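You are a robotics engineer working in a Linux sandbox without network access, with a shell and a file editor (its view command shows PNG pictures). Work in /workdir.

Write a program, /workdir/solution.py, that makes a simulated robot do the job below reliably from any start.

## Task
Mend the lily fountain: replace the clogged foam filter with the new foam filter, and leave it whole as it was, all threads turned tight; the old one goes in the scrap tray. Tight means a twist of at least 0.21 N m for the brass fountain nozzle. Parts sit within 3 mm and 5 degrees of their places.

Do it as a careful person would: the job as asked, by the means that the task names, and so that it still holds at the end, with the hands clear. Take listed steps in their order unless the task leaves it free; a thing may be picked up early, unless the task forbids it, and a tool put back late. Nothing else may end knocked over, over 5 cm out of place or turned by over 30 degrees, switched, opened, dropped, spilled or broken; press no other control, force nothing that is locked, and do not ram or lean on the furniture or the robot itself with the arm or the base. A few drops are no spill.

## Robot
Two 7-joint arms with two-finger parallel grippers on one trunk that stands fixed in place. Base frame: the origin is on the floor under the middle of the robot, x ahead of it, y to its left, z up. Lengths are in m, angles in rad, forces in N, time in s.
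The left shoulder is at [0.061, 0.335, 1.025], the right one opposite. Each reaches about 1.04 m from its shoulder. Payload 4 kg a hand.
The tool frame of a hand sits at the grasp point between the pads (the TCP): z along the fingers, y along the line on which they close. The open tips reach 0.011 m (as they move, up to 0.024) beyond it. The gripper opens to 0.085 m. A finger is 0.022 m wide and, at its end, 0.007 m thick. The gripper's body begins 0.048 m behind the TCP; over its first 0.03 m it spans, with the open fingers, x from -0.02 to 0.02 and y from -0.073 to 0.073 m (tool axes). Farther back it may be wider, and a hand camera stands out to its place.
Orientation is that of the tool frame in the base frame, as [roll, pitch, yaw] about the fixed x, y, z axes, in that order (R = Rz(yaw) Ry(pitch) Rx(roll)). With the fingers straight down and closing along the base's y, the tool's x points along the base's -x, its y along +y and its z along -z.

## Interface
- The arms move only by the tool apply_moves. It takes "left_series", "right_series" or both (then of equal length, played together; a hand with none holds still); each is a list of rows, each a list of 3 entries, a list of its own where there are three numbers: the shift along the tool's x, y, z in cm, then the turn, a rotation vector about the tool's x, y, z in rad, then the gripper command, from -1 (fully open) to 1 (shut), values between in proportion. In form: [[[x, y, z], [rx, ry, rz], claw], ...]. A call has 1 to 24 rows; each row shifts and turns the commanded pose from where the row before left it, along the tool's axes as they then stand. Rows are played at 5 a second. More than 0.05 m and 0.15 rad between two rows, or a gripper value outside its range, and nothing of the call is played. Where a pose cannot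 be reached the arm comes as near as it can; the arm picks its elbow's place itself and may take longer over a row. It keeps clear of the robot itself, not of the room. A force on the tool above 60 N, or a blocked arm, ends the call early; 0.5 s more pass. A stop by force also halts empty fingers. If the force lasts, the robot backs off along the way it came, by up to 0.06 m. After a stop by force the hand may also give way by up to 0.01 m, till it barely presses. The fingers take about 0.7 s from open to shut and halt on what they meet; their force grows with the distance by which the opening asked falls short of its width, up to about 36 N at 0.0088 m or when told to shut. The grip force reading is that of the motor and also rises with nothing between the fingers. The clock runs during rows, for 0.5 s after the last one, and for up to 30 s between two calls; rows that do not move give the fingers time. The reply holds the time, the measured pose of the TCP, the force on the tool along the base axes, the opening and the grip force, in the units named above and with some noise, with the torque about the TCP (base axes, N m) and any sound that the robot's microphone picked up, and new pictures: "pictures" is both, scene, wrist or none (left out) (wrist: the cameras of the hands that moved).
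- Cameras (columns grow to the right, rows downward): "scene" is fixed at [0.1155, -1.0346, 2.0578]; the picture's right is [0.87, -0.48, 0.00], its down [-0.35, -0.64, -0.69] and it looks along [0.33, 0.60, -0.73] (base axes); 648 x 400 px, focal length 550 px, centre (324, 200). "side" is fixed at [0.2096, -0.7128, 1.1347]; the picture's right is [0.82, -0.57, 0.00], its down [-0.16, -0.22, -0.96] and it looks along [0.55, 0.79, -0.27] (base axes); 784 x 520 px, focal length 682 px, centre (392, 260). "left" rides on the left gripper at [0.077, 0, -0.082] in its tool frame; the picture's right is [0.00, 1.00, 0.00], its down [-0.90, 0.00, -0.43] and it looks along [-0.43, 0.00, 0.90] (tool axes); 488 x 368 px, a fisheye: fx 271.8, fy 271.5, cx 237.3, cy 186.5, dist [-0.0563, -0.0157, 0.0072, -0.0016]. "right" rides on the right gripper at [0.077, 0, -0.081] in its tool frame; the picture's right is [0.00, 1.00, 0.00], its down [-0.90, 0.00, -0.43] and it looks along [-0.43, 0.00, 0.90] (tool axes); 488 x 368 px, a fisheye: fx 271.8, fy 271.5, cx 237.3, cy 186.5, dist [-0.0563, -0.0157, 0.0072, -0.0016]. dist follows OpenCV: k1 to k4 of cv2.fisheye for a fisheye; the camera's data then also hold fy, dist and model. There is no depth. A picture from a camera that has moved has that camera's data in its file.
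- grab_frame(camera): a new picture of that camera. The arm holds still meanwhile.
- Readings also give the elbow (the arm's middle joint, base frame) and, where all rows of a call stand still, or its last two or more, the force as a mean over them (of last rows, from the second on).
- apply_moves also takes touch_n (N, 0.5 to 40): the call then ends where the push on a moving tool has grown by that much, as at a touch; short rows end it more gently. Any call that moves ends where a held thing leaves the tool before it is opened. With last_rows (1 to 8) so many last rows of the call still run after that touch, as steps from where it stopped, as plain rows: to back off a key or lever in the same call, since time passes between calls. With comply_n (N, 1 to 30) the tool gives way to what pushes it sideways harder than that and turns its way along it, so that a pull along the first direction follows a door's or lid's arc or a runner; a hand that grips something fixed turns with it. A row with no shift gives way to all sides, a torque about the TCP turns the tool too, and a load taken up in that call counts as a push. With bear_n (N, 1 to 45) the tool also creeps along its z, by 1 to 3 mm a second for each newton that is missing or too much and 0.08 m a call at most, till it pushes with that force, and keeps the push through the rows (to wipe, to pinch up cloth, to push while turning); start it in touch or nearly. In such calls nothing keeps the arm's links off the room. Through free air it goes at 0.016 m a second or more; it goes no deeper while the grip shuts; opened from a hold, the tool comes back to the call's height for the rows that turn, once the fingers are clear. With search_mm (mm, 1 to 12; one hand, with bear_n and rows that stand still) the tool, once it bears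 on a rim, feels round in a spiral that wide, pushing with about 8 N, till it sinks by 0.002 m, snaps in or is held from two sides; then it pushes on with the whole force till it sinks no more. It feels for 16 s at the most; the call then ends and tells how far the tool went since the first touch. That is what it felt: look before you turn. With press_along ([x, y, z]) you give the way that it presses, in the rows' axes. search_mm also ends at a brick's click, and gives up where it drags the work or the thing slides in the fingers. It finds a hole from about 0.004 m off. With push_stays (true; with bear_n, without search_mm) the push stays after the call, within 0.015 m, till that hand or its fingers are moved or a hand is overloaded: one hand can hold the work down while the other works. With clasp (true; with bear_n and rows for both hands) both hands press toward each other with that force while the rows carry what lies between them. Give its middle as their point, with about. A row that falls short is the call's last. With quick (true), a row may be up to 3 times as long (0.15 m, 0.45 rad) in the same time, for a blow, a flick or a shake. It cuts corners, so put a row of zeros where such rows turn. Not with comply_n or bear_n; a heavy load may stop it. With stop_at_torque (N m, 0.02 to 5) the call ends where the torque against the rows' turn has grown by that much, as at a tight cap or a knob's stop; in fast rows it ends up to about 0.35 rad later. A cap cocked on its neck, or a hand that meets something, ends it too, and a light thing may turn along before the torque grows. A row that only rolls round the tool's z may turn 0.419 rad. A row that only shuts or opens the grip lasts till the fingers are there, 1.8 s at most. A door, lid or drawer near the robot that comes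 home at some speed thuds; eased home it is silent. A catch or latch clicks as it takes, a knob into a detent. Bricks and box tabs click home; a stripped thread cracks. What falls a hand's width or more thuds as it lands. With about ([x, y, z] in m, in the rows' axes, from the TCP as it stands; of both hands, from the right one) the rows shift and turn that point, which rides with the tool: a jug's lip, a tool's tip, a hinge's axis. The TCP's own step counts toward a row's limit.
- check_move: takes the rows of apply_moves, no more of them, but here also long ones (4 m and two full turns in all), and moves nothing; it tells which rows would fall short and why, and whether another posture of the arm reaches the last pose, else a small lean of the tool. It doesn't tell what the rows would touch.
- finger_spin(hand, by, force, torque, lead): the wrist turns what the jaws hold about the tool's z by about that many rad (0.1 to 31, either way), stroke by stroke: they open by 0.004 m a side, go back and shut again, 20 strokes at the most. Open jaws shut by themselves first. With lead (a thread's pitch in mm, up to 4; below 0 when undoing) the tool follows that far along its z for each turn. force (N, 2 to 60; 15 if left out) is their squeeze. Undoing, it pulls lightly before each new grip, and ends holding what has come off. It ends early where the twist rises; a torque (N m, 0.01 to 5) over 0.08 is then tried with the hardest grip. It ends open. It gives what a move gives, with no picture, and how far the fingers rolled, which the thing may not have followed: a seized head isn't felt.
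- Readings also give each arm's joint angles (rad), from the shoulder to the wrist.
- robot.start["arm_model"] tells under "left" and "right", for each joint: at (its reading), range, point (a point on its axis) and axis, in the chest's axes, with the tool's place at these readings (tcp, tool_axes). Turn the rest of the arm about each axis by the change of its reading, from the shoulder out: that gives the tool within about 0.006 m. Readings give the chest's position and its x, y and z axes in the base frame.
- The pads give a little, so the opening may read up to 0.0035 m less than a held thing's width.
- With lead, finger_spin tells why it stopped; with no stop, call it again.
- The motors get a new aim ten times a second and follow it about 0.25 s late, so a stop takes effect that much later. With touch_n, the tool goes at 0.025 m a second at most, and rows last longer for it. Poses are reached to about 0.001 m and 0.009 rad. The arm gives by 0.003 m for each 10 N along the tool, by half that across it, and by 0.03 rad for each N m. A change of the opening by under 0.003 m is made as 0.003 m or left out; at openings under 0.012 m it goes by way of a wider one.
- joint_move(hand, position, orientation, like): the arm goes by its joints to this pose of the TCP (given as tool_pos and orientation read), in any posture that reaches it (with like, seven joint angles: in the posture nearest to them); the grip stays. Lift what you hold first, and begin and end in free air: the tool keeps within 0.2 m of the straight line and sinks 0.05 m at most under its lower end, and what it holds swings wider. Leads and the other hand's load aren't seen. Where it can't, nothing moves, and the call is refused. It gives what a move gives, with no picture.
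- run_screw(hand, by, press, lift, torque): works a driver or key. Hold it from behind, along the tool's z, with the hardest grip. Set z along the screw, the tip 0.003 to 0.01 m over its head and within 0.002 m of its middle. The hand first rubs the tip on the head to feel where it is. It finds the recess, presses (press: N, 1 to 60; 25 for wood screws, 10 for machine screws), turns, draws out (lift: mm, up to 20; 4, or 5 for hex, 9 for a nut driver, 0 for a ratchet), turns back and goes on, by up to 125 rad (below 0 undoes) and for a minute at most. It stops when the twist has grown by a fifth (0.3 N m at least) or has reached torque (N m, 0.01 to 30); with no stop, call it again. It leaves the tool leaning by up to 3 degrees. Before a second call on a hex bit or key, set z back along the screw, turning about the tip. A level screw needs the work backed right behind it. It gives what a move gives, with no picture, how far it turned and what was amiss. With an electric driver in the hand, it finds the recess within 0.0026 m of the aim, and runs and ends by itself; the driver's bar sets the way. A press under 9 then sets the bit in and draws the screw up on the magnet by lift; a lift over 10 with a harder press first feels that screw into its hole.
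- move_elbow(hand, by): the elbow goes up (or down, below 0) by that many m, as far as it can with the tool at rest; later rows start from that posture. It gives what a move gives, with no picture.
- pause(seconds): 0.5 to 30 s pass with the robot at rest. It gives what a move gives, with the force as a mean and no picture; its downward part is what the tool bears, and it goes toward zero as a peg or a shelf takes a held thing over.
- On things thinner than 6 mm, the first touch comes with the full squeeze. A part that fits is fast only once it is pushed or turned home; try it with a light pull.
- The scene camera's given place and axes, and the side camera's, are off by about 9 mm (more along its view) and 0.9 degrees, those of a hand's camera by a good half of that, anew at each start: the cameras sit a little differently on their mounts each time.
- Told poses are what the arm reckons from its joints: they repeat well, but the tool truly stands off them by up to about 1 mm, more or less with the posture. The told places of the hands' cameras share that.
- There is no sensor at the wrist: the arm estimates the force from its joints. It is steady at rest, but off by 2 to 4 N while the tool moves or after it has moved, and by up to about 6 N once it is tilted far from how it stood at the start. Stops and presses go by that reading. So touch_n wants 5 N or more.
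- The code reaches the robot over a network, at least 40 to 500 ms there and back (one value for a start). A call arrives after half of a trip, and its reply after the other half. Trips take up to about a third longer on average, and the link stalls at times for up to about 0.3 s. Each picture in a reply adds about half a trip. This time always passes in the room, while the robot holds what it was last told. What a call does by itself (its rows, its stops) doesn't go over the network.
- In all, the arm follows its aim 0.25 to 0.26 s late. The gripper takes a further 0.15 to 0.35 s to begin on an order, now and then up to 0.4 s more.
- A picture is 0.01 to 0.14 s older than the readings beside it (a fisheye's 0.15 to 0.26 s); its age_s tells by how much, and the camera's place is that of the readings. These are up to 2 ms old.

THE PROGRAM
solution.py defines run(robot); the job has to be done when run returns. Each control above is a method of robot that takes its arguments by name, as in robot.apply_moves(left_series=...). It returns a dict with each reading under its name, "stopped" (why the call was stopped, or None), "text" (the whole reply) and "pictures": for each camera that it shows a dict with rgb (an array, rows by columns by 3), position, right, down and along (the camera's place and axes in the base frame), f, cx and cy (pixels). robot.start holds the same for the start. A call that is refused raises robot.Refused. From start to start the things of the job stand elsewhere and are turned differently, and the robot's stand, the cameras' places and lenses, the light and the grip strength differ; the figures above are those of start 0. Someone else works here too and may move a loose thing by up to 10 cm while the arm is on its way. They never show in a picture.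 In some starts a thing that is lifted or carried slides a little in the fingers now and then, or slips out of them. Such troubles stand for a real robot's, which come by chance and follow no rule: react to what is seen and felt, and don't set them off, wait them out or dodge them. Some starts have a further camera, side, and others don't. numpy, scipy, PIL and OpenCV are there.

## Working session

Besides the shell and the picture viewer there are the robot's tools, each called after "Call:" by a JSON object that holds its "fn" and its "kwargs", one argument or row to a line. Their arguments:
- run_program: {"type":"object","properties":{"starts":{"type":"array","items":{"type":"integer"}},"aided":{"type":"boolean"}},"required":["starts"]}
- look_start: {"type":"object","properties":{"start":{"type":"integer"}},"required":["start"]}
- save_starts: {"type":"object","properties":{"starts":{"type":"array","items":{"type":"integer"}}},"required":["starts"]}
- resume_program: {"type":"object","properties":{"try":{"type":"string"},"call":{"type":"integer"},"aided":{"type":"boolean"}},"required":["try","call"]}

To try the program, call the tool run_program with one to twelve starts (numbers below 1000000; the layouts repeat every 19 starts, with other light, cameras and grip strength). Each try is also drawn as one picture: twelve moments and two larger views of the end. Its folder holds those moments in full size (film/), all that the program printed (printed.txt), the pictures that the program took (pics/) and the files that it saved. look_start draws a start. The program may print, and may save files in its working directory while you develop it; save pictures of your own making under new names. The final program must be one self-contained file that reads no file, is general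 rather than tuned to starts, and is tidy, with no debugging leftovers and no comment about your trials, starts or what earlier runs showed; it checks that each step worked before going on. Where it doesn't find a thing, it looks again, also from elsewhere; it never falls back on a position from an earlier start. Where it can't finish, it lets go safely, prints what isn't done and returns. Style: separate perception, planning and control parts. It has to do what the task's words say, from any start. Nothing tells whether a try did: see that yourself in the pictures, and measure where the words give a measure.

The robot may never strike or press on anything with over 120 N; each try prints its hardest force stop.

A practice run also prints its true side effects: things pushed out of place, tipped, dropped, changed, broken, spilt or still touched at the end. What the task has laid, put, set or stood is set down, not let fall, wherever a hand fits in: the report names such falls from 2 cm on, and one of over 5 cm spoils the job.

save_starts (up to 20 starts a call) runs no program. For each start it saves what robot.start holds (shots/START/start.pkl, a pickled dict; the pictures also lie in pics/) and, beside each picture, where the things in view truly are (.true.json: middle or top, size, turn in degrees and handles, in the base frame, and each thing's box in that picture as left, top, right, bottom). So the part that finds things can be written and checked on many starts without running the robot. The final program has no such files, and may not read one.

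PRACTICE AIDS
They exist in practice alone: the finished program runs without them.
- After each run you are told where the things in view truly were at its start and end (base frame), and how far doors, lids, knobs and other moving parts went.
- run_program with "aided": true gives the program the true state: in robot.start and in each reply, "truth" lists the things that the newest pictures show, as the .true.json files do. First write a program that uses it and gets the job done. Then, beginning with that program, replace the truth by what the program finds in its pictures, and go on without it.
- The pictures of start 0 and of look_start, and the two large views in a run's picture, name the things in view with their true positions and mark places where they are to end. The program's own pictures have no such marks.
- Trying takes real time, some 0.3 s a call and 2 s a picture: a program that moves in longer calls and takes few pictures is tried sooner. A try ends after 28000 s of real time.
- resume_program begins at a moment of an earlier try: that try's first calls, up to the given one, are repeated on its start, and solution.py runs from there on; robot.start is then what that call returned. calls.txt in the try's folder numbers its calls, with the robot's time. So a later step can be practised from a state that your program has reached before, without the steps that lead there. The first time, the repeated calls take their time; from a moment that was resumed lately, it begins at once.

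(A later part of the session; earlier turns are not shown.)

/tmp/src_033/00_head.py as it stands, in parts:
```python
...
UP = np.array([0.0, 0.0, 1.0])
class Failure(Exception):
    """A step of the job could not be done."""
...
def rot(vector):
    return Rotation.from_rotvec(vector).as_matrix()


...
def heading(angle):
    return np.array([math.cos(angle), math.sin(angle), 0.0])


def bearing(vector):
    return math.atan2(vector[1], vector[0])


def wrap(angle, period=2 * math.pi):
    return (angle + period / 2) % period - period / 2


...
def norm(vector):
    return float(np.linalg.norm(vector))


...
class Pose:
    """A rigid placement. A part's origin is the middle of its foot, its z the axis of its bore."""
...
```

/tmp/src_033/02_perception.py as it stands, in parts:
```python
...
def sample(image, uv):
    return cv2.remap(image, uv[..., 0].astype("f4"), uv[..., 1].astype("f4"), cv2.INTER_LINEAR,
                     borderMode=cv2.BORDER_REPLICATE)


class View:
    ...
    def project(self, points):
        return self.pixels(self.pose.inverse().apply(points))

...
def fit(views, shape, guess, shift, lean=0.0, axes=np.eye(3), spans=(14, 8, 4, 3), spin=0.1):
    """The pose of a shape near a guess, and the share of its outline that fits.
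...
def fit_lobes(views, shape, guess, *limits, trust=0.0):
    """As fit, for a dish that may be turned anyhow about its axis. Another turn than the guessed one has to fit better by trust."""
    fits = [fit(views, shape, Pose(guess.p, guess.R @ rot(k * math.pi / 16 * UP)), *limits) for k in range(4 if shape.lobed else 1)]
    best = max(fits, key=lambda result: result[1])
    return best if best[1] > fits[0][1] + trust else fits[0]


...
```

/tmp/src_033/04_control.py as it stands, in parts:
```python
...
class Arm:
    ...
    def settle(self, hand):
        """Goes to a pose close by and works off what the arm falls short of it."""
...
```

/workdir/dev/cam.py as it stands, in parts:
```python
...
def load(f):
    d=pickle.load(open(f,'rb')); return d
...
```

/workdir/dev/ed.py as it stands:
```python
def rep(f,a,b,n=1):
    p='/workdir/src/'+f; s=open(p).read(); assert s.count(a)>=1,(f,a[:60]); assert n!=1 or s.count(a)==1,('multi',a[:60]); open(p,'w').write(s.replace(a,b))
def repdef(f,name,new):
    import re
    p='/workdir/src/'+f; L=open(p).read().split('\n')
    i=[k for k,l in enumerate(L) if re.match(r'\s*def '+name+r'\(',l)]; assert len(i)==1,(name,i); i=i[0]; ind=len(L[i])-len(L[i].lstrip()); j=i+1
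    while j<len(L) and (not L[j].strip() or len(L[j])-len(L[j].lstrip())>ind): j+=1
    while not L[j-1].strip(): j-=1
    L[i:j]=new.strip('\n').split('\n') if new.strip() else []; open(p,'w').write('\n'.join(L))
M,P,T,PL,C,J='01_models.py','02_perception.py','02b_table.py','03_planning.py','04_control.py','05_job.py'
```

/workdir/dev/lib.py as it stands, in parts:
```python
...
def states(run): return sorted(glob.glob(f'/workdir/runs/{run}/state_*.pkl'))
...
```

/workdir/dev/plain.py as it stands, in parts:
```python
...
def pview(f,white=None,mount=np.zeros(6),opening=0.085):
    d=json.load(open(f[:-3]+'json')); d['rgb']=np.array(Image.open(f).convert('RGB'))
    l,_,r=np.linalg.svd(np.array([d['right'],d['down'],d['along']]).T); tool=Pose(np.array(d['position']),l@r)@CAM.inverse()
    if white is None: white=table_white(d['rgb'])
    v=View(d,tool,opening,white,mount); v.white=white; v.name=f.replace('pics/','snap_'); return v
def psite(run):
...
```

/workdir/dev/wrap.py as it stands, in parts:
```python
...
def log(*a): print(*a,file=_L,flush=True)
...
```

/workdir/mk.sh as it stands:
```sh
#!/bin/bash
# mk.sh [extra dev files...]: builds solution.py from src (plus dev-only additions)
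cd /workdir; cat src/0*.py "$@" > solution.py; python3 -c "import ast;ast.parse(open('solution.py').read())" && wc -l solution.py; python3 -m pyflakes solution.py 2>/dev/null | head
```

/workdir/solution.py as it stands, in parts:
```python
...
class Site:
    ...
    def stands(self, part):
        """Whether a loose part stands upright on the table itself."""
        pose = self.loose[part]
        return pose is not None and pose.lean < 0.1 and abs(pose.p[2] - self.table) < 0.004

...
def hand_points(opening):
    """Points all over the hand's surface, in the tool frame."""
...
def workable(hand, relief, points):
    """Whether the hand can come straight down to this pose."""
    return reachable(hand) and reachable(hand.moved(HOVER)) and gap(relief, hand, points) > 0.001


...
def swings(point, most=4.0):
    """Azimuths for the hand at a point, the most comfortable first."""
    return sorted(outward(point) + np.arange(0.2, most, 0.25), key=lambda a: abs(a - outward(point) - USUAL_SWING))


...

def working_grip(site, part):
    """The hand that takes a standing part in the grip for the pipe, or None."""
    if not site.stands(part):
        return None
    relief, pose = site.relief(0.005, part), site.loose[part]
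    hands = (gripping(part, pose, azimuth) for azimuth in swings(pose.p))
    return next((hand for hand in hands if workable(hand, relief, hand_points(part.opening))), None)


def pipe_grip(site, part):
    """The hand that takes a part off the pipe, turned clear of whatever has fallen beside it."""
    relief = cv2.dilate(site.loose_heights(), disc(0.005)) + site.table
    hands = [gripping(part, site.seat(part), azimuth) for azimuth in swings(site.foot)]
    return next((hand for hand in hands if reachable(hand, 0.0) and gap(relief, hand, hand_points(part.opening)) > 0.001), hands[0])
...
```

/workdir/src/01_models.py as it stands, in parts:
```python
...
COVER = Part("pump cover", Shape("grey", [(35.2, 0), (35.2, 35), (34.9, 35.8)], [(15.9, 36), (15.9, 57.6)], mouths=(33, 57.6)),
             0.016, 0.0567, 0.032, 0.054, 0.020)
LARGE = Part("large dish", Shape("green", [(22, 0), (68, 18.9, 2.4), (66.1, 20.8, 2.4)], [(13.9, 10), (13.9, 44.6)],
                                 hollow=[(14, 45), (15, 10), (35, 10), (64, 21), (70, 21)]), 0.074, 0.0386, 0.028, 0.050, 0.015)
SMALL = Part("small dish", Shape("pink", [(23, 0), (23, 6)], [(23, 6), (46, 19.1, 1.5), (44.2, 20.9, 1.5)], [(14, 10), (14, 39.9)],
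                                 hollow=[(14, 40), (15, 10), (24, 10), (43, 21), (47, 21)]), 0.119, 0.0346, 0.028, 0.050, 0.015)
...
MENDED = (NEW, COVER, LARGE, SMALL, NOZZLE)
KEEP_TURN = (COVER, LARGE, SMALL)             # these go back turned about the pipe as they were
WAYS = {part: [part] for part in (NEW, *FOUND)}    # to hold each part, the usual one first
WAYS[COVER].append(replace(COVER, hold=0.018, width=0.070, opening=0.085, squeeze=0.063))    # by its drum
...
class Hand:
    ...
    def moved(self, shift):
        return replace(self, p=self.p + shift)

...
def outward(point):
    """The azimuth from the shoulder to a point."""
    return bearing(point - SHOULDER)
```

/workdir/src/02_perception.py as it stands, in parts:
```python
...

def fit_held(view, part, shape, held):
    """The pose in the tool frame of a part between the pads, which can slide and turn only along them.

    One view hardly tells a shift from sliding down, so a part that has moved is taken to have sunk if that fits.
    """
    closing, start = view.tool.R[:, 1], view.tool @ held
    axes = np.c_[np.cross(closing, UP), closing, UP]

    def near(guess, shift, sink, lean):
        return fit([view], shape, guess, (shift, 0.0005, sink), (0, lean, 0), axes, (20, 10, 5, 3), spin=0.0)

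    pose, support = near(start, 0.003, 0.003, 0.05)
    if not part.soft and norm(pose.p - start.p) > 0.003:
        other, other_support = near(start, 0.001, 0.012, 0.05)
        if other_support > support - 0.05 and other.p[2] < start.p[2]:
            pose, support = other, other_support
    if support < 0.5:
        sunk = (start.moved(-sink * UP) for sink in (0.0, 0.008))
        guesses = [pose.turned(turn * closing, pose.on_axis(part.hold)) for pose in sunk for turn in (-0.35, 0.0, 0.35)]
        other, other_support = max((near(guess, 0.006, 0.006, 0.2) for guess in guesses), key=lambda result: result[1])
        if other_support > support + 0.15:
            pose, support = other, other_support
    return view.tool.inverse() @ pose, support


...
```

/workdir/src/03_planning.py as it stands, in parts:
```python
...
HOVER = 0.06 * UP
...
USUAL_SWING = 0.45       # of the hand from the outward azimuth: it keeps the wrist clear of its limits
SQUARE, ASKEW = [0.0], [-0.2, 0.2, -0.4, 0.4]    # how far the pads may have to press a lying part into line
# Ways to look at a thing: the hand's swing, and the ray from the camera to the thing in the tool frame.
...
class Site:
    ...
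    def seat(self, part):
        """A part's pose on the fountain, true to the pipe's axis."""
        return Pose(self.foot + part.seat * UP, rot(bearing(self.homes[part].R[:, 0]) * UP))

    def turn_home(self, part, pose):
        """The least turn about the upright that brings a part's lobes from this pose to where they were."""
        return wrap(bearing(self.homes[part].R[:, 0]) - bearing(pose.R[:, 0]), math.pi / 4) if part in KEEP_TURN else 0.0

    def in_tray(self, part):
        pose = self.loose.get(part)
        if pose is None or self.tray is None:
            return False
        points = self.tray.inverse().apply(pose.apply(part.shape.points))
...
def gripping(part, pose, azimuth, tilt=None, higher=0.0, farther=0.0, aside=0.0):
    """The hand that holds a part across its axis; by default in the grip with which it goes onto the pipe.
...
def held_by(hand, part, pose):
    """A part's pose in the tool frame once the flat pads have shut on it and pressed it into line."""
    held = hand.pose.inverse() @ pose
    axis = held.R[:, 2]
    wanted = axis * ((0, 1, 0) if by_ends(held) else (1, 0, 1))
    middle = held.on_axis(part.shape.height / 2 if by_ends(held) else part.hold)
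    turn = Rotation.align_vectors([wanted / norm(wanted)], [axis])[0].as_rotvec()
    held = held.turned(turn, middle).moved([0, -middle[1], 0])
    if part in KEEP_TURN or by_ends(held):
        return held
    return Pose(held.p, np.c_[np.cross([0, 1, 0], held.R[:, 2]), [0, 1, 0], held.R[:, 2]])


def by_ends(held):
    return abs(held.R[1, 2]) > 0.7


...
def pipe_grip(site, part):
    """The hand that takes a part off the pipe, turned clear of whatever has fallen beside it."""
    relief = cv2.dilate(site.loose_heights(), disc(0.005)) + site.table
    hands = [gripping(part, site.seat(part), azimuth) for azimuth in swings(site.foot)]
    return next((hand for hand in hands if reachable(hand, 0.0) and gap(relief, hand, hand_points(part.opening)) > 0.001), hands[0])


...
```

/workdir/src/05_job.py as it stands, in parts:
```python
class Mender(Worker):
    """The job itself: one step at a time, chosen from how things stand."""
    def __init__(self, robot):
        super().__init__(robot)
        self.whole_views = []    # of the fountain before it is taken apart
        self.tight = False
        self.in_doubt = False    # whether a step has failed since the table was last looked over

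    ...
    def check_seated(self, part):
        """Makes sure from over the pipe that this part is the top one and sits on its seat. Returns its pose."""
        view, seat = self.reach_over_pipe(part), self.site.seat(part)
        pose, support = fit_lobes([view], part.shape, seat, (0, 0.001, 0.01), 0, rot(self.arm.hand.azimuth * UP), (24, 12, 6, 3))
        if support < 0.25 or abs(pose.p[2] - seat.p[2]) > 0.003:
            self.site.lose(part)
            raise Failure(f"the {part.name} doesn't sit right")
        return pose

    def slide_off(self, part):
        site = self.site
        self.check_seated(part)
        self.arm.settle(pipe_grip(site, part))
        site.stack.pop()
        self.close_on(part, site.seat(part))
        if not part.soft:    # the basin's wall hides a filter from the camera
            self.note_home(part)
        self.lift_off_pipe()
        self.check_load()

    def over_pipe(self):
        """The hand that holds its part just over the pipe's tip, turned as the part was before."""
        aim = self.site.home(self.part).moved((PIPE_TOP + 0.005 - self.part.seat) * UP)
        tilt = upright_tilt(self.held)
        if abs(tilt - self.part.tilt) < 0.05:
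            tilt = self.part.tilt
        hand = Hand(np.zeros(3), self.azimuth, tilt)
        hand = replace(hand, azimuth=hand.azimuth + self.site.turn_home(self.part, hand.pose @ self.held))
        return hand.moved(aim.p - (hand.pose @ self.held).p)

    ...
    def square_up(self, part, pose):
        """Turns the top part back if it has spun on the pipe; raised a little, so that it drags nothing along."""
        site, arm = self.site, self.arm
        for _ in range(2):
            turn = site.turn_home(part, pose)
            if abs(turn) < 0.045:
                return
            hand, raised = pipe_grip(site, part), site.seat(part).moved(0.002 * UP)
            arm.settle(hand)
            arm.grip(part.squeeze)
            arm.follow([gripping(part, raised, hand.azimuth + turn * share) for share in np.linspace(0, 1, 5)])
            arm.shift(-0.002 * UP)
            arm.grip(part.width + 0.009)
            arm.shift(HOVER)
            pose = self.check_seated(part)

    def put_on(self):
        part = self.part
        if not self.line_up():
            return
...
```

```bash
cd /workdir; cat dev/lib.py | head -30; cat > dev/slots0.py <<'E'
exec(open('/workdir/dev/plain.py').read())
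import pickle
def cover_views(run):
    s,w,mount,F=psite(run); out=[]
    aim=gripping(COVER,s.seat(COVER),outward(s.foot)+USUAL_SWING).moved(HOVER)
    for f in F:
        d=json.load(open(f[:-3]+'json'))
        if norm(np.array(d['position'])-(aim.pose@CAM).p)<0.012:
            v=pview(f,w,mount,COVER.opening)
            pose,sup=fit([v],COVER.shape,s.seat(COVER),(0.002,0.002,0.002))
            if sup>0.4: out.append((f,pose,sup))
    return s.foot,w,mount,out
if __name__=='__main__':
    from multiprocessing import Pool
    runs=sorted(x.split('/')[-1] for x in glob.glob('/workdir/runs/03[56]_start*'))
    with Pool(8) as P: R=P.map(cover_views,runs)
    D={r:(x[0],x[1],x[2],[(f,p.p,sup) for f,p,sup in x[3]]) for r,x in zip(runs,R)}
    pickle.dump(D,open('/tmp/coverviews.pkl','wb'))
    for r in runs: print(r,[(f.split('/')[-1][:-9],round(sup,2)) for f,p,sup in D[r][3]])
E
nproc; time python3 dev/slots0.py
```

```text
import pickle,glob,time,sys
for _f in sorted(glob.glob('/workdir/src/0[0-3]*.py')): exec(compile(open(_f).read(),_f,'exec'))
KEY={SMALL:'small lily',LARGE:'large lily',COVER:'pump cover',OLD:'clogged',NEW:'new foam',NOZZLE:'nozzle','basin':'basin','tray':'scrap'}
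BY={'small':SMALL,'large':LARGE,'cover':COVER,'old':OLD,'new':NEW,'nozzle':NOZZLE}
def loadview(f,white=None,mount=np.zeros(6)):
    d=pickle.load(open(f,'rb')); r=d['rep']
    if white is None: white=table_white(d['pic']['rgb'])
    v=View(d['pic'],Pose(np.array(r['left_tool_pos']),Rotation.from_euler('xyz',r['left_orientation']).as_matrix()),r['left_gripper_width'],white,mount)
    v.truth={k:t for k in KEY for t in d['truth'] or [] if KEY[k] in t['name']}; v.name=f; v.white=white; return v
def tpose(v,k):
    t=v.truth[k]; return Pose(np.array(t['centre'])-(0.171 if k=='basin' else k.shape.height)/2*UP,rot(UP*math.radians(t['yaw'])))
def draw(v,items,s=2):
    im=cv2.resize((255*np.clip(v.image/1.3,0,1)**0.75).astype('u1'),None,fx=s,fy=s,interpolation=cv2.INTER_CUBIC)
    for shape,pose in items:
        pts,uv,n=outline(v,shape,v.pose.inverse()@pose); off,ok=find_edges(v,shape.colour,uv,n,3)
        for e,o in zip(uv,ok&(abs(off)<1.5)):
            cv2.circle(im,tuple(np.round((e+0.5)*s-0.5).astype(int).tolist()),1,(255,255,0) if o else (255,0,0),-1)
    cv2.putText(im,v.name.split('/')[-2][4:]+' '+v.name.split('snap_')[-1][:-4],(3,12),0,0.45,(255,255,0),1)
    return im
def show(ims,cols,out='/tmp/a.png'):
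    ims=list(ims)
    while len(ims)%cols: ims.append(ims[0]*0)
    cv2.imwrite(out,np.vstack([np.hstack(ims[i:i+cols]) for i in range(0,len(ims),cols)])[...,::-1])
RUNS=sorted(glob.glob('/workdir/runs/008*')+glob.glob('/workdir/runs/009*'))
np.set_printoptions(precision=1,suppress=True,linewidth=200)
def lv(run,n):
    f=glob.glob(f'/workdir/runs/{run}/snap_{n:03d}*')[0]; d=pickle.load(open(f,'rb')); return loadview(f,d['white'],d['mount'])
def tfull(v,p):
    t=v.truth[p]; return Pose(np.array(t['centre'])-p.shape.height/2*UP,rot(UP*math.radians(t['yaw'])))
PN={p.name:p for p in (NEW,*FOUND)}
2
035_start369 [('164', np.float64(0.77)), ('273', np.float64(0.81))]
035_start370 [('144', np.float64(0.81)), ('246', np.float64(0.85))]
035_start371 [('175', np.float64(0.83)), ('306', np.float64(0.88))]
035_start372 [('167', np.float64(0.86)), ('276', np.float64(0.82))]
035_start373 [('157', np.float64(0.88)), ('268', np.float64(0.88))]
035_start374 [('167', np.float64(0.78)), ('276', np.float64(0.75))]
035_start375 [('161', np.float64(0.8)), ('273', np.float64(0.71))]
035_start376 [('211', np.float64(0.85)), ('401', np.float64(0.88))]
035_start377 [('161', np.float64(0.74)), ('276', np.float64(0.74))]
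035_start378 [('153', np.float64(0.82)), ('263', np.float64(0.81))]
035_start379 [('165', np.float64(0.87)), ('275', np.float64(0.86))]
035_start380 [('149', np.float64(0.86)), ('260', np.float64(0.87))]
036_start381 [('156', np.float64(0.85)), ('264', np.float64(0.82))]
036_start382 [('155', np.float64(0.84)), ('270', np.float64(0.85))]
036_start383 [('154', np.float64(0.82)), ('267', np.float64(0.8))]
036_start384 [('157', np.float64(0.85)), ('275', np.float64(0.83))]
036_start385 [('165', np.float64(0.72)), ('269', np.float64(0.72))]
036_start386 [('146', np.float64(0.85)), ('253', np.float64(0.82))]
036_start387 [('163', np.float64(0.76)), ('374', np.float64(0.73))]
036_start388 [('159', np.float64(0.81)), ('263', np.float64(0.82))]
036_start389 [('156', np.float64(0.82)), ('190', np.float64(0.81)), ('300', np.float64(0.88))]
036_start390 [('155', np.float64(0.81)), ('293', np.float64(0.86))]
036_start391 [('166', np.float64(0.79)), ('272', np.float64(0.57))]
036_start392 [('158', np.float64(0.76)), ('267', np.float64(0.84))]
real	0m50.298s
user	1m35.838s
sys	0m2.026s
```

```bash
cd /workdir; cat > dev/slots1.py <<'E'
exec(open('/workdir/dev/plain.py').read())
D=pickle.load(open('/tmp/coverviews.pkl','rb'))
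ims=[]
for r in list(D)[12:24]:
    foot,w,mount,L=D[r]; row=[]
    for f,p,sup in (L[0],L[-1]):
        v=pview(f,w,mount,COVER.opening)
        a=bearing(v.pose.p-p)+np.radians(np.arange(-80,80,0.5)); z=np.arange(0.038,-0.002,-0.0005)
        pts=p+0.0352*np.stack([np.cos(a),np.sin(a),0*a],-1)[None]+z[:,None,None]*UP
        u=sample(v.image,v.project(pts)); row.append((255*np.clip(u/np.percentile(u,90)*0.8,0,1)).astype('u1'))
        row.append(np.zeros((len(z),10,3),'u1'))
    ims.append(np.hstack(row)); ims[-1][:2]=255
im=np.vstack([np.hstack(ims[i:i+2]) for i in range(0,12,2)])
cv2.imwrite('/tmp/a.png',im[...,::-1])
E
python3 dev/slots1.py
```

```text
(no output)
```

View /tmp/a.png

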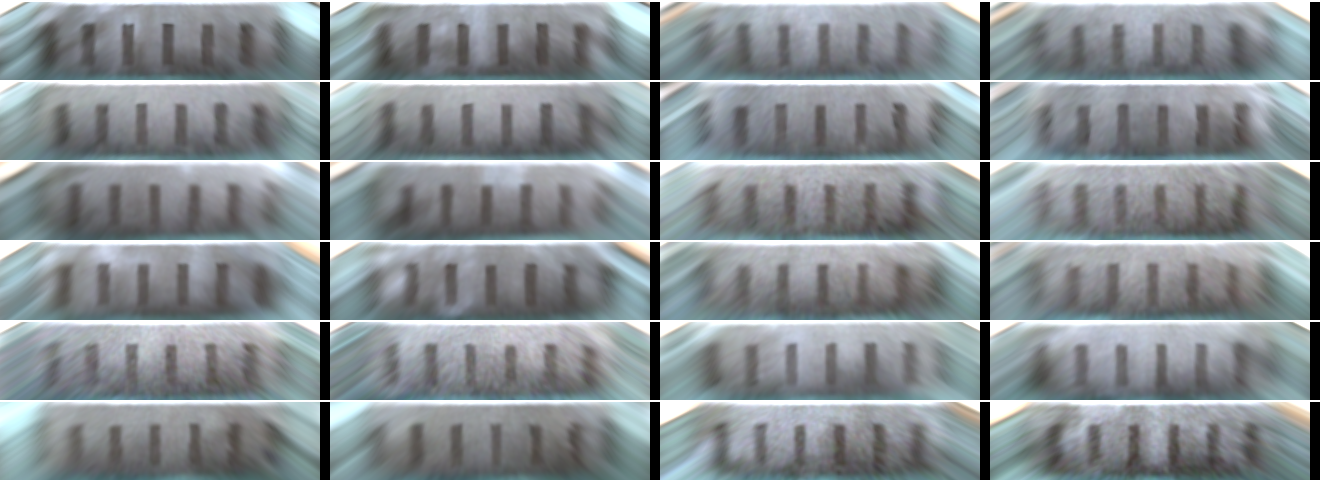

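```bash
cd /workdir; cat > dev/slots2.py <<'E'
exec(open('/workdir/dev/plain.py').read())
D=pickle.load(open('/tmp/coverviews.pkl','rb'))
TR={369:(-80,-80),370:(-71,-70),371:(-102,-101),372:(-38,-36),373:(-104,-104),374:(-83,-83),375:(-109,-109),376:(-116,-116),377:(-81,-81),378:(-97,-97),379:(-52,-53),380:(-83,-85),
381:(-126,-124),382:(-88,-85),383:(-60,-62),384:(-86,-80),385:(-127,-127),386:(-90,-90),387:(-98,-109),388:(-80,-79),389:(-71,-67),390:(-102,-102),391:(-37,-33),392:(-104,-102)}
def phase(v,pose):
    pitch=2*math.pi/18
    angles=bearing(v.pose.p-pose.p)+np.linspace(-2*pitch,2*pitch,80)
    wall=pose.p+0.0352*np.array([heading(a) for a in angles])+np.linspace(0.009,0.023,8)[:,None,None]*UP
    shade=np.log(sample(v.image,v.project(wall)).mean((0,2)))
    wave=np.average((shade.mean()-shade)*np.exp(18j*angles),weights=np.hanning(80))
    return np.angle(wave)/18,abs(wave)
for r in D:
    foot,w,mount,L=D[r]; t=TR[int(r[-3:])]; o=[]
    for (f,p,sup),tt in zip((L[0],L[-1]),t):
        v=pview(f,w,mount,COVER.opening)
        a,m=phase(v,Pose(p)); a2,_=phase(v,Pose(foot+COVER.seat*UP))
        o.append(f'{wrap(math.degrees(a)-tt,20):+5.1f} ({wrap(math.degrees(a2)-tt,20):+5.1f}) amp {m:.3f}')
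    print(r,*o,sep='   ')
E
python3 dev/slots2.py
```

```text
035_start369    -0.4 ( -0.3) amp 0.089    -0.9 ( -1.6) amp 0.085
035_start370    -0.3 ( -0.4) amp 0.092    -0.6 ( -1.8) amp 0.092
035_start371    +0.3 ( +0.4) amp 0.098    +0.3 ( +0.9) amp 0.095
035_start372    +0.9 ( +1.4) amp 0.094    -0.3 ( +0.9) amp 0.095
035_start373    +0.5 ( +1.1) amp 0.086    +1.3 ( +2.5) amp 0.090
035_start374    -0.2 ( -0.1) amp 0.092    -0.2 ( -0.1) amp 0.094
035_start375    -0.2 ( -0.2) amp 0.095    -0.1 ( +0.2) amp 0.083
035_start376    +0.5 ( +0.2) amp 0.089    +0.4 ( +1.8) amp 0.095
035_start377    -0.1 ( +0.2) amp 0.096    +0.1 ( +1.6) amp 0.091
035_start378    -0.6 ( -0.6) amp 0.090    -1.1 ( -1.5) amp 0.081
035_start379    +0.4 ( -0.2) amp 0.081    +0.3 ( -0.3) amp 0.081
035_start380    -0.3 ( -0.7) amp 0.087    +0.2 ( -0.2) amp 0.080
036_start381    +0.4 ( +0.3) amp 0.097    -1.0 ( -0.8) amp 0.125
036_start382    +0.9 ( +1.7) amp 0.090    -0.0 ( +1.0) amp 0.090
036_start383    -0.2 ( +0.1) amp 0.098    +0.1 ( +0.3) amp 0.098
036_start384    +0.3 ( -0.0) amp 0.091    +0.2 ( +0.7) amp 0.083
036_start385    -0.6 ( -0.8) amp 0.087    +0.2 ( +1.4) amp 0.087
036_start386    +0.2 ( +0.7) amp 0.089    +0.5 ( +0.8) amp 0.077
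036_start387    +0.4 ( +0.6) amp 0.089    +0.7 ( +0.6) amp 0.104
036_start388    +0.3 ( -0.1) amp 0.089    -0.6 ( -1.9) amp 0.087
036_start389    -0.6 ( -0.7) amp 0.094    +0.8 ( +0.3) amp 0.083
036_start390    -0.2 ( -0.1) amp 0.090    +0.3 ( +0.8) amp 0.100
036_start391    -0.8 ( -0.5) amp 0.082    +0.3 ( +0.4) amp 0.073
036_start392    -0.4 ( -0.2) amp 0.106    +0.4 ( +1.8) amp 0.134
```

```bash
cd /workdir; rm -rf /tmp/src_036; cp -r src /tmp/src_036; python3 - <<'E'
exec(open('/workdir/dev/ed.py').read())
rep(M,"""KEEP_TURN = (COVER, LARGE, SMALL)             # these go back turned about the pipe as they were
""","""FOLDS = {COVER: 18, LARGE: 8, SMALL: 8}       # slots or lobes, which have to point as they did before
""")
rep(P,"""def fit_held(view, part, shape, held):""",'''def fit_slots(view, pose):
    """The standing cover's pose, turned by the least that makes its x point to one of the dark slots in its drum."""
    pitch = 2 * math.pi / FOLDS[COVER]
    angles = bearing(view.pose.p - pose.p) + np.linspace(-2 * pitch, 2 * pitch, 80)
    ring = pose.p + COVER.shape.radius * np.array([heading(angle) for angle in angles])
    shade = np.log(sample(view.image, view.project(ring + np.linspace(0.009, 0.023, 8)[:, None, None] * UP)).mean((0, 2)))
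    wave = np.average((shade.mean() - shade) * np.exp(1j * FOLDS[COVER] * angles), weights=np.hanning(len(angles)))
    return Pose(pose.p, pose.R @ rot(wrap(np.angle(wave) / FOLDS[COVER] - bearing(pose.R[:, 0]), pitch) * UP))


def fit_held(view, part, shape, held):''')
repdef(PL,'turn_home','''
    def turn_home(self, part, pose):
        """The turn about the upright from this pose to a part's home, less by whole slots or lobes if it is too wide."""
        if part not in FOLDS:
            return 0.0
        turn, pitch = wrap(bearing(self.homes[part].R[:, 0]) - bearing(pose.R[:, 0])), 2 * math.pi / FOLDS[part]
        return turn - math.copysign(pitch * math.ceil(max(abs(turn) - WIDEST_TURN, 0) / pitch), turn)
''')
rep(PL,"if part in KEEP_TURN or by_ends(held):","if part in FOLDS or by_ends(held):")
rep(PL,"""SQUARE, ASKEW =""","""WIDEST_TURN = math.pi / 8    # of the hand from that swing when it puts a part on the pipe
SQUARE, ASKEW =""")
rep(J,"""            raise Failure(f"the {part.name} doesn't sit right")
        return pose
""","""            raise Failure(f"the {part.name} doesn't sit right")
        return fit_slots(view, pose) if part is COVER else pose
""")
rep(J,"""        self.check_seated(part)
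        self.arm.settle(pipe_grip(site, part))
""","""        pose = self.check_seated(part)
        if part is COVER and not self.slots_noted:
            site.homes[part].R, self.slots_noted = pose.R, True
        self.arm.settle(pipe_grip(site, part))
""")
rep(J,"""        self.tight = False
        self.in_doubt""","""        self.slots_noted = False    # whether the cover's home tells where its slots were
        self.tight = False
        self.in_doubt""")
E
python3 - <<'E'
p='/workdir/src/05_job.py'; s=open(p).read()
s=s.replace("        self.whole_views = []    # of","        self.whole_views = []       # of").replace("        self.in_doubt = False    # whether a step","        self.in_doubt = False       # whether a step")
open(p,'w').write(s)
p='/workdir/src/03_planning.py'; s=open(p).read()
s=s.replace("WIDEST_TURN = math.pi / 8    # of the hand","WIDEST_TURN = 0.393      # of the hand")
open(p,'w').write(s)
E
./mk.sh; diff -r /tmp/src_036 src | grep -v "^Only" | head -80; cat dev/wrap.py | head -80; ls dev
```

```text
1908 solution.py
diff -r /tmp/src_036/01_models.py src/01_models.py
73c73
< KEEP_TURN = (COVER, LARGE, SMALL)             # these go back turned about the pipe as they were
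---
> FOLDS = {COVER: 18, LARGE: 8, SMALL: 8}       # slots or lobes, which have to point as they did before
diff -r /tmp/src_036/02_perception.py src/02_perception.py
228a229,238
> def fit_slots(view, pose):
>     """The standing cover's pose, turned by the least that makes its x point to one of the dark slots in its drum."""
>     pitch = 2 * math.pi / FOLDS[COVER]
>     angles = bearing(view.pose.p - pose.p) + np.linspace(-2 * pitch, 2 * pitch, 80)
>     ring = pose.p + COVER.shape.radius * np.array([heading(angle) for angle in angles])
>     shade = np.log(sample(view.image, view.project(ring + np.linspace(0.009, 0.023, 8)[:, None, None] * UP)).mean((0, 2)))
>     wave = np.average((shade.mean() - shade) * np.exp(1j * FOLDS[COVER] * angles), weights=np.hanning(len(angles)))
>     return Pose(pose.p, pose.R @ rot(wrap(np.angle(wave) / FOLDS[COVER] - bearing(pose.R[:, 0]), pitch) * UP))
> 
> 
diff -r /tmp/src_036/03_planning.py src/03_planning.py
8a9
> WIDEST_TURN = 0.393      # of the hand from that swing when it puts a part on the pipe
72,73c73,77
<         """The least turn about the upright that brings a part's lobes from this pose to where they were."""
<         return wrap(bearing(self.homes[part].R[:, 0]) - bearing(pose.R[:, 0]), math.pi / 4) if part in KEEP_TURN else 0.0
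---
>         """The turn about the upright from this pose to a part's home, less by whole slots or lobes if it is too wide."""
>         if part not in FOLDS:
>             return 0.0
>         turn, pitch = wrap(bearing(self.homes[part].R[:, 0]) - bearing(pose.R[:, 0])), 2 * math.pi / FOLDS[part]
>         return turn - math.copysign(pitch * math.ceil(max(abs(turn) - WIDEST_TURN, 0) / pitch), turn)
237c241
<     if part in KEEP_TURN or by_ends(held):
---
>     if part in FOLDS or by_ends(held):
diff -r /tmp/src_036/05_job.py src/05_job.py
7c7,8
<         self.whole_views = []    # of the fountain before it is taken apart
---
>         self.whole_views = []       # of the fountain before it is taken apart
>         self.slots_noted = False    # whether the cover's home tells where its slots were
9c10
<         self.in_doubt = False    # whether a step has failed since the table was last looked over
---
>         self.in_doubt = False       # whether a step has failed since the table was last looked over
173c174
<         return pose
---
>         return fit_slots(view, pose) if part is COVER else pose
177c178,180
<         self.check_seated(part)
---
>         pose = self.check_seated(part)
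>         if part is COVER and not self.slots_noted:
>             site.homes[part].R, self.slots_noted = pose.R, True


# ======================= DEV ONLY =======================
import pickle as _pk, sys as _sys, traceback as _tb, time as _time
np.set_printoptions(precision=1,suppress=True,linewidth=200)
_L=None; _T={}; _N=[0,0]; _M=[None]
_KEY={SMALL:'small lily',LARGE:'large lily',COVER:'pump cover',OLD:'clogged',NEW:'new foam',NOZZLE:'nozzle'}
def log(*a): print(*a,file=_L,flush=True)
def _tr(part):
    t=next((t for k,t in _T.items() if _KEY[part] in k),None); return t
def _err(part,pose):
    t=_tr(part)
    if t is None or pose is None: return ''
    return f"err {(pose.on_axis(part.shape.height/2)-t['centre'])*1000} lean {math.degrees(pose.lean):.0f}/{t['tilt']}"
class _Robot:
    def __init__(s,r): s.r=r; s.start=r.start; s.Refused=r.Refused
    def __getattr__(s,name):
        def call(**kw):
            _N[1]+=1; rep=getattr(s.r,name)(**kw); fr=[f.name for f in _tb.extract_stack()[-7:-1] if f.name not in('play','<genexpr>','call','w','note')]
            for t in rep.get('truth') or []: _T[t['name']]=t
            if name=='grab_frame':
                _N[0]+=1; m=_M[0]
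                _pk.dump(dict(pic=rep['pictures']['left'],rep={k:v for k,v in m.arm.reading.items() if k not in('pictures','text','truth')},truth=rep.get('truth'),mount=m.mount,white=m.white),open(f'snap_{_N[0]:03d}_{fr[-2]}_left.pkl','wb')); log(f'   snap {_N[0]} {fr[-2]}')
            elif name!='pause':
                o={k:(len(v) if 'series' in k else v) for k,v in kw.items() if k not in('press_along','hand','like','position','orientation')}; h=[l for l in rep['text'].split('\n') if 'heard' in l]
                log(f"#{_N[1]} {rep['time_s']:.0f}s {'>'.join(fr[-2:])}",*o.values(),rep['left_tool_pos'],'F',rep['left_contact_force'],'w',rep['left_gripper_width'],rep['left_grip_force'],'q',np.array(rep['left_joint angles']),(rep['stopped'] or '')[:150].replace('(left hand)',''),*h)
            return rep
        return call
def _hook(cls,name,after):
    f=getattr(cls,name)
    def w(self,*a,**k):
        try: r=f(self,*a,**k)
        except Exception as e: log(f'  !{name} {e!r}'); raise
        s=after(self,r,*a)
        if s is not None: log(f'  ={name}',s)
        return r
    setattr(cls,name,w)
def _fe(m): 
    t=_T.get('fountain basin'); return '' if t is None else (m-np.array(t['centre'])+0.0855*UP)*1000
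_hook(Worker,'calibrate',lambda s,r,*a:f'mount {s.mount*1000} foot {r[0]*1000} {_fe(r[0])} sup {r[2]:.2f}')
_hook(Worker,'check_load',lambda s,r:f'{s.part.name} held {s.held.p*1000} tilt {upright_tilt(s.held):.2f} {_err(s.part,r.tool@s.held)}')
_hook(Worker,'still_there',lambda s,r,p:f'{p.name} {r} {_err(p,s.site.loose[p])}')
_hook(Site,'record',lambda s,r,p,q:f'{p.name} {q and q.p*1000} {_err(p,q)}')
_hook(Worker,'inspect',lambda s,r,p,q:f'{p.name} {r is not None} guess {_err(p,q)} final {_err(p,r)}')
_hook(Worker,'fountain_stayed',lambda s,r,v:f'{r} {_fe(s.site.foot)}')
_hook(Worker,'locate_tray',lambda s,r:f"{s.site.tray.p*1000} {(s.site.tray.p-_T['scrap']['top'])*1000 if 'scrap' in _T else ''}")
_hook(Mender,'nozzle_rise',lambda s,r:f"{r if r is None else round(r*1000,1)} {(_tr(NOZZLE) or {}).get('centre')} {(_tr(NOZZLE) or {}).get('yaw')}")
_hook(Mender,'holds_twist',lambda s,r:r)
def _pp(p): return None if p is None else (p.p,p.R)
def _dump(s,f):
    t=s.site
    _pk.dump(dict(foot=t.foot,homes={k.name:_pp(v) for k,v in t.homes.items()},stack=[p.name for p in t.stack],loose={k.name:_pp(v) for k,v in t.loose.items()},tray=_pp(t.tray),top=np.packbits(t.top>0),ground=np.packbits(t.ground),mount=s.mount,white=s.white,part=s.part and s.part.name,held=_pp(s.held),bias=_pp(s.bias),claw=s.arm.claw,tight=s.tight,hand=(s.arm.hand.p,s.arm.hand.azimuth,s.arm.hand.tilt),opening=s.arm.opening),open(f,'wb'))
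_hook(Mender,'survey',lambda s,r:_dump(s,f'state_{_N[1]:03d}.pkl'))
def _state(s,r):
    _dump(s,f'state_{_N[1]:03d}.pkl')
    return f"STEP call {_N[1]} hold {s.part and s.part.name} stack {[p.name[:5] for p in s.site.stack]} loose { {p.name[:5]:None if q is None else (q.p*1000).round().tolist() for p,q in s.site.loose.items()} }"
_hook(Mender,'step',_state)
for _n in ('fit','find_part'):
    def _mk(f,_n=_n):
        def w(*a,**k):
            r=f(*a,**k); c=_tb.extract_stack()[-2].name
            if c[0]!='<' and c not in('find_part','find_basin','fit_lobes'): log(f'     {_n} in {c}:', [((q.p*1000).round().tolist(),round(q.lean,2),round(float(u),2)) for q,u in r[:3]] if _n=='find_part' else f'sup {r[1]:.2f} d {(r[0].p-a[2].p)*1000}')
            return r
        return w
    globals()[_n]=_mk(globals()[_n])
_init=Mender.__init__
def _i(s,r): _init(s,r); _M[0]=s
Mender.__init__=_i
# deliberate drops, to practise the recovery
import os as _os, json as _json
_K=_os.getcwd().split('start')[-1].split('_')[0]
_D=_json.load(open('/workdir/dev/drops.json')).get(_K)
if _D and 'gap' in _D:
    _park=Worker.park
    def _p(s):
        if _D.get('done') or not s.part.name.startswith(_D['part']): return _park(s)
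        site,part=s.site,s.part; relief=site.relief(0.003); far=cv2.distanceTransform((~site.leaflet).astype('u1'),cv2.DIST_L2,5)*CELL
        room=cv2.distanceTransform((site.ground&(site.heights()==0)).astype('u1'),cv2.DIST_L2,5)*CELL
        spots=grid_points(site.table)[(abs(far-part.shape.radius-_D['gap'])<0.002)&(room>part.shape.radius)][::3]
        for spot in sorted(spots,key=lambda p:abs(p[1]-site.foot[1]-_D['dy'])+0.3*p[0]):
aided1.py
arm0.py
askew.py
base.py
burn.py
cal0.npy
cal0.py
cal1.pkl
cal2.pkl
cal3.pkl
cam.py
colstat.py
core.py
cov.py
drops.json
drops_old.json
e1.py
e2.py
e3.py
e4.py
e5.py
e6.py
e7.py
e8.py
ed.py
ev.sh
findall.py
glare.py
groups.py
inhand.py
lib.py
mont.py
moves.py
phantom.py
plain.py
plan.py
posture.py
prof.pkl
prof.py
reach.py
rect.py
sheet.py
slots0.py
slots1.py
slots2.py
still.py
t1.py
t2.py
t3.py
t4.py
t5.py
t6.py
t7.py
top.py
wrap.py
yaw.py
```

```bash
cd /workdir; cat dev/askew.py; cat >> dev/slots2.py <<'E'
print('as in check_seated')
E=[]
for r in D:
    foot,w,mount,L=D[r]; t=TR[int(r[-3:])]; o=[]
    for (f,p,sup),tt in zip((L[0],L[-1]),t):
        v=pview(f,w,mount,COVER.opening); az=outward(foot)+USUAL_SWING
        pose,s=fit_lobes([v],COVER.shape,Pose(foot+COVER.seat*UP),(0,0.001,0.01),0,rot(az*UP),(24,12,6,3))
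        o.append(wrap(math.degrees(bearing(fit_slots(v,pose).R[:,0]))-tt,20))
    E.append(o)
E=np.array(E); print(E.T); print('diff',E[:,1]-E[:,0])
E
python3 dev/slots2.py | tail -5
```

```text
_over = Mender.over_pipe
def _askew(s):
    h = _over(s)
    if not s.part.shape.lobed: return h
    aim = (h.pose @ s.held).p; h = replace(h, azimuth=h.azimuth + (0.3 if s.part is LARGE else -0.3))
    return h.moved(aim - (h.pose @ s.held).p)
Mender.over_pipe = _askew
036_start392    -0.4 ( -0.2) amp 0.106    +0.4 ( +1.8) amp 0.134
as in check_seated
[[-0.5 -0.4  0.3  0.9  0.5 -0.2 -0.1  0.5 -0.1 -0.5  0.3 -0.3  0.4  1.  -0.2  0.3 -0.8  0.3  0.3  0.2 -0.6 -0.3 -0.7 -0.3]
 [-0.8 -0.6  0.3 -0.3  1.3 -0.1 -0.2  0.4  0.  -1.   0.3  0.2 -1.1 -0.   0.2  0.2  0.2  0.4  0.7 -0.6  0.8  0.2  0.2  0.5]]
diff [-0.4 -0.3  0.  -1.2  0.8  0.1 -0.  -0.   0.1 -0.5 -0.   0.5 -1.5 -1.   0.3 -0.   1.   0.1  0.4 -0.9  1.4  0.5  0.8  0.8]
```

```bash
cd /workdir; cat > dev/askew2.py <<'E'


_over = Mender.over_pipe
def _askew(s):
    h = _over(s)
    if s.part is not COVER: return h
    aim = (h.pose @ s.held).p; h = replace(h, azimuth=h.azimuth + (0.14 if int(_K) % 2 else -0.14))
    return h.moved(aim - (h.pose @ s.held).p)
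Mender.over_pipe = _askew
E
cat dev/drops.json; ./mk.sh dev/wrap.py dev/askew2.py
```

```text
{}
2030 solution.py
```

Call:
{"fn": "run_program", "kwargs": {
  "starts": [384,387,391,382],
  "aided": true
}}

```text
start 384: the program ran to its end; ended at 572 s after 358 calls; force stops 0; side effects: none; picture: runs/037_start384/film.png
truly, at the start (base frame, m): fountain basin middle [0.579, 0.007, 0.826], turned -86.0 degrees; new foam filter middle [0.464, 0.182, 0.752], turned -88.0 degrees; pump cover middle [0.579, 0.007, 0.785], turned -86.0 degrees; large lily dish middle [0.579, 0.007, 0.836], turned -86.0 degrees; small lily dish middle [0.579, 0.007, 0.879], turned -86.0 degrees; brass fountain nozzle middle [0.579, 0.007, 0.916], turned -86.0 degrees; scrap top [0.576, -0.212, 0.744], turned -92.0 degrees; scrap tray middle [0.576, -0.212, 0.751], turned -92.0 degrees
truly, at the end (base frame, m): fountain basin middle [0.579, 0.007, 0.826], turned -86.0 degrees; new foam filter middle [0.579, 0.006, 0.768], turned -112.0 degrees; pump cover middle [0.579, 0.006, 0.785], turned -85.0 degrees; large lily dish middle [0.579, 0.007, 0.836], turned -84.0 degrees; small lily dish middle [0.579, 0.006, 0.879], turned -86.0 degrees; brass fountain nozzle middle [0.579, 0.007, 0.916], turned 104.0 degrees; clogged foam filter middle [0.574, -0.211, 0.756], turned -100.0 degrees; scrap top [0.576, -0.212, 0.744], turned -92.0 degrees
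The fountain is mended and the clogged filter is in the scrap tray.

start 387: the program ran to its end; ended at 762 s after 373 calls; force stops 0; side effects: none; picture: runs/037_start387/film.png
truly, at the start (base frame, m): fountain basin middle [0.581, 0.164, 0.826], turned -98.0 degrees; new foam filter middle [0.631, 0.357, 0.752], turned -43.0 degrees; pump cover middle [0.581, 0.164, 0.785], turned -98.0 degrees; large lily dish middle [0.581, 0.164, 0.836], turned -98.0 degrees; small lily dish middle [0.581, 0.164, 0.879], turned -98.0 degrees; brass fountain nozzle middle [0.581, 0.164, 0.916], turned -98.0 degrees; scrap top [0.562, -0.159, 0.744], turned -88.0 degrees; scrap tray middle [0.562, -0.159, 0.751], turned -88.0 degrees
truly, at the end (base frame, m): fountain basin middle [0.581, 0.164, 0.826], turned -98.0 degrees; pump cover middle [0.58, 0.163, 0.785], turned -97.0 degrees; large lily dish middle [0.581, 0.163, 0.836], turned -98.0 degrees; small lily dish middle [0.581, 0.164, 0.879], turned -98.0 degrees; brass fountain nozzle middle [0.581, 0.164, 0.916], turned 60.0 degrees; clogged foam filter middle [0.563, -0.16, 0.756], turned -123.0 degrees; scrap top [0.562, -0.159, 0.744], turned -88.0 degrees
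The fountain is mended and the clogged filter is in the scrap tray.

start 391: the program ran to its end; ended at 708 s after 412 calls; force stops 0; side effects: none; picture: runs/037_start391/film.png
truly, at the start (base frame, m): fountain basin middle [0.582, 0.135, 0.826], turned -37.0 degrees; new foam filter middle [0.618, 0.365, 0.752], turned 109.0 degrees; pump cover middle [0.582, 0.135, 0.785], turned -37.0 degrees; large lily dish middle [0.582, 0.135, 0.836], turned -37.0 degrees; small lily dish middle [0.582, 0.135, 0.879], turned -37.0 degrees; brass fountain nozzle middle [0.582, 0.135, 0.916], turned -37.0 degrees; scrap top [0.652, -0.115, 0.744], turned -104.0 degrees; scrap tray middle [0.652, -0.115, 0.751], turned -104.0 degrees
truly, at the end (base frame, m): fountain basin middle [0.582, 0.135, 0.826], turned -38.0 degrees; new foam filter middle [0.582, 0.135, 0.768], turned 108.0 degrees; pump cover middle [0.582, 0.135, 0.785], turned -38.0 degrees; large lily dish middle [0.583, 0.135, 0.836], turned -37.0 degrees; small lily dish middle [0.582, 0.135, 0.879], turned -40.0 degrees; brass fountain nozzle middle [0.582, 0.135, 0.916], turned 77.0 degrees; clogged foam filter middle [0.652, -0.114, 0.756], turned -56.0 degrees; scrap top [0.652, -0.115, 0.744], turned -104.0 degrees
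The fountain is mended and the clogged filter is in the scrap tray.

start 382: the program ran to its end; ended at 816 s after 423 calls; force stops 0; side effects: none; picture: runs/037_start382/film.png
truly, at the start (base frame, m): fountain basin middle [0.732, 0.145, 0.826], turned -88.0 degrees; new foam filter middle [0.564, 0.367, 0.752], turned 5.0 degrees; pump cover middle [0.732, 0.145, 0.785], turned -88.0 degrees; large lily dish middle [0.732, 0.145, 0.836], turned -88.0 degrees; small lily dish middle [0.732, 0.145, 0.879], turned -88.0 degrees; brass fountain nozzle middle [0.732, 0.145, 0.916], turned -88.0 degrees; scrap top [0.738, -0.08, 0.744], turned -92.0 degrees; scrap tray middle [0.738, -0.08, 0.751], turned -92.0 degrees
truly, at the end (base frame, m): fountain basin middle [0.732, 0.145, 0.826], turned -88.0 degrees; new foam filter middle [0.732, 0.146, 0.768], turned -13.0 degrees; pump cover middle [0.732, 0.145, 0.785], turned -88.0 degrees; large lily dish middle [0.733, 0.145, 0.836], turned -42.0 degrees; small lily dish middle [0.733, 0.145, 0.879], turned -87.0 degrees; brass fountain nozzle middle [0.732, 0.145, 0.916], turned 28.0 degrees; clogged foam filter middle [0.738, -0.08, 0.756], turned -103.0 degrees; scrap top [0.738, -0.08, 0.744], turned -92.0 degrees
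The fountain is mended and the clogged filter is in the scrap tray.
```

```bash
cd /workdir; ./mk.sh; cat > /tmp/q.py <<'E'
exec(open('/workdir/dev/lib.py').read())
run='037_start382'
for f in states(run):
    d=pickle.load(open(f,'rb'))
    h=d['hand']; lo=d['loose'].get('large dish')
    print(f[-7:-4], d['part'], 'swing %.2f'%(h[1]-outward(h[0])), 'az %.2f'%h[1], 'large', None if lo is None else ((lo[0]*1000).round(), round(math.degrees(bearing(lo[1][:,0])))), 'home', round(math.degrees(bearing(d['homes']['large dish'][1][:,0]))))
E
python3 /tmp/q.py; grep -n "large dish" runs/037_start382/log.txt | cut -c1-170 | head -30
```

```text
1908 solution.py
023 None swing 0.45 az 0.17 large None home 48
081 nozzle swing 5.81 az 5.53 large None home 48
090 None swing 5.70 az 5.49 large None home 48
105 small dish swing 0.46 az 0.18 large None home 48
114 None swing 0.46 az 0.43 large None home 48
128 large dish swing 0.45 az 0.18 large None home 48
137 None swing 0.96 az 1.04 large (array([820., 400., 740.]), 97) home 48
153 pump cover swing 0.45 az 0.18 large (array([820., 400., 740.]), 97) home 48
162 None swing 0.46 az 0.60 large (array([820., 400., 740.]), 97) home 48
172 clogged filter swing 0.45 az 0.17 large (array([820., 400., 740.]), 97) home 48
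189 None swing 0.47 az -0.10 large (array([820., 400., 740.]), 97) home 48
201 new filter swing 0.46 az 0.52 large (array([820., 400., 740.]), 97) home 48
216 None swing 0.45 az 0.17 large (array([820., 400., 740.]), 97) home 48
228 pump cover swing 0.45 az 0.59 large (array([820., 400., 740.]), 97) home 48
254 None swing 0.45 az 0.18 large (array([820., 400., 740.]), 97) home 48
266 large dish swing 0.20 az 0.29 large None home 48
277 None swing 0.45 az 0.17 large None home 48
281 None swing 0.45 az 0.42 large None home 48
299 None swing 0.43 az 0.41 large None home 48
319 None swing 0.45 az 0.43 large None home 48
331 small dish swing 0.45 az 0.43 large None home 48
346 None swing 0.45 az 0.17 large None home 48
358 nozzle swing 0.45 az 0.24 large None home 48
367 None swing 0.46 az 0.18 large None home 48
422 None swing 0.46 az 0.18 large None home 48
134:  =check_load large dish held [25.9  0.1 35.4] tilt 0.76 err [ 1.3  1.  -0.3] lean 0/0
138:  =check_load large dish held [25.5 -0.1 35.2] tilt 0.75 err [ 1.6 -0.   0.8] lean 0/0
139:  =step STEP call 128 hold large dish stack ['clogg', 'pump '] loose {'new f': [565.0, 368.0, 740.0], 'nozzl': [601.0, 219.0, 740.0], 'small': [699.0, 320.0, 740.0]}
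143:  =check_load large dish held [25.9  0.2 35.2] tilt 0.76 err [0.6 1.1 0.8] lean 0/0
149:  =record large dish [820.3 400.1 740.3] err [0.3 1.1 0.6] lean 0/0
302:  =record large dish [820.3 400.3 740.4] err [0.3 1.3 0.7] lean 0/0
303:  =still_there large dish True err [0.3 1.3 0.5] lean 0/0
307:  =record large dish [820.6 399.9 740.5] err [0.6 0.9 0.8] lean 0/0
308:  =still_there large dish True err [0.6 0.9 0.5] lean 0/0
313:  =check_load large dish held [25.8 -0.1 34.9] tilt 0.75 err [0.5 1.1 0.6] lean 0/0
314:  =step STEP call 266 hold large dish stack ['new f', 'pump '] loose {'nozzl': [601.0, 219.0, 740.0], 'small': [699.0, 320.0, 740.0], 'clogg': [739.0, -80.0, 740.0]}
318:  =check_load large dish held [26.3  0.  35.2] tilt 0.75 err [1.2 0.9 0. ] lean 0/0
```

```bash
cd /workdir; python3 - <<'E'
exec(open('/workdir/dev/ed.py').read())
repdef(PL,'working_grip','''
def working_grip(site, part):
    """The hand that takes a standing part in the grip for the pipe, or None. Best from the side by which it was taken off."""
    if not site.stands(part):
        return None
    relief, pose = site.relief(0.005, part), site.loose[part]
    azimuths = swings(pose.p)
    if part in FOLDS:
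        same_side = outward(site.foot) + USUAL_SWING + bearing(pose.R[:, 0]) - bearing(site.homes[part].R[:, 0])
        azimuths[:4] = sorted(azimuths[:4], key=lambda azimuth: abs(wrap(azimuth - same_side)) > WIDEST_TURN)
    hands = (gripping(part, pose, azimuth) for azimuth in azimuths)
    return next((hand for hand in hands if workable(hand, relief, hand_points(part.opening))), None)
''')
E
./mk.sh; cp solution.py cand_038.py
```

```text
1912 solution.py
```

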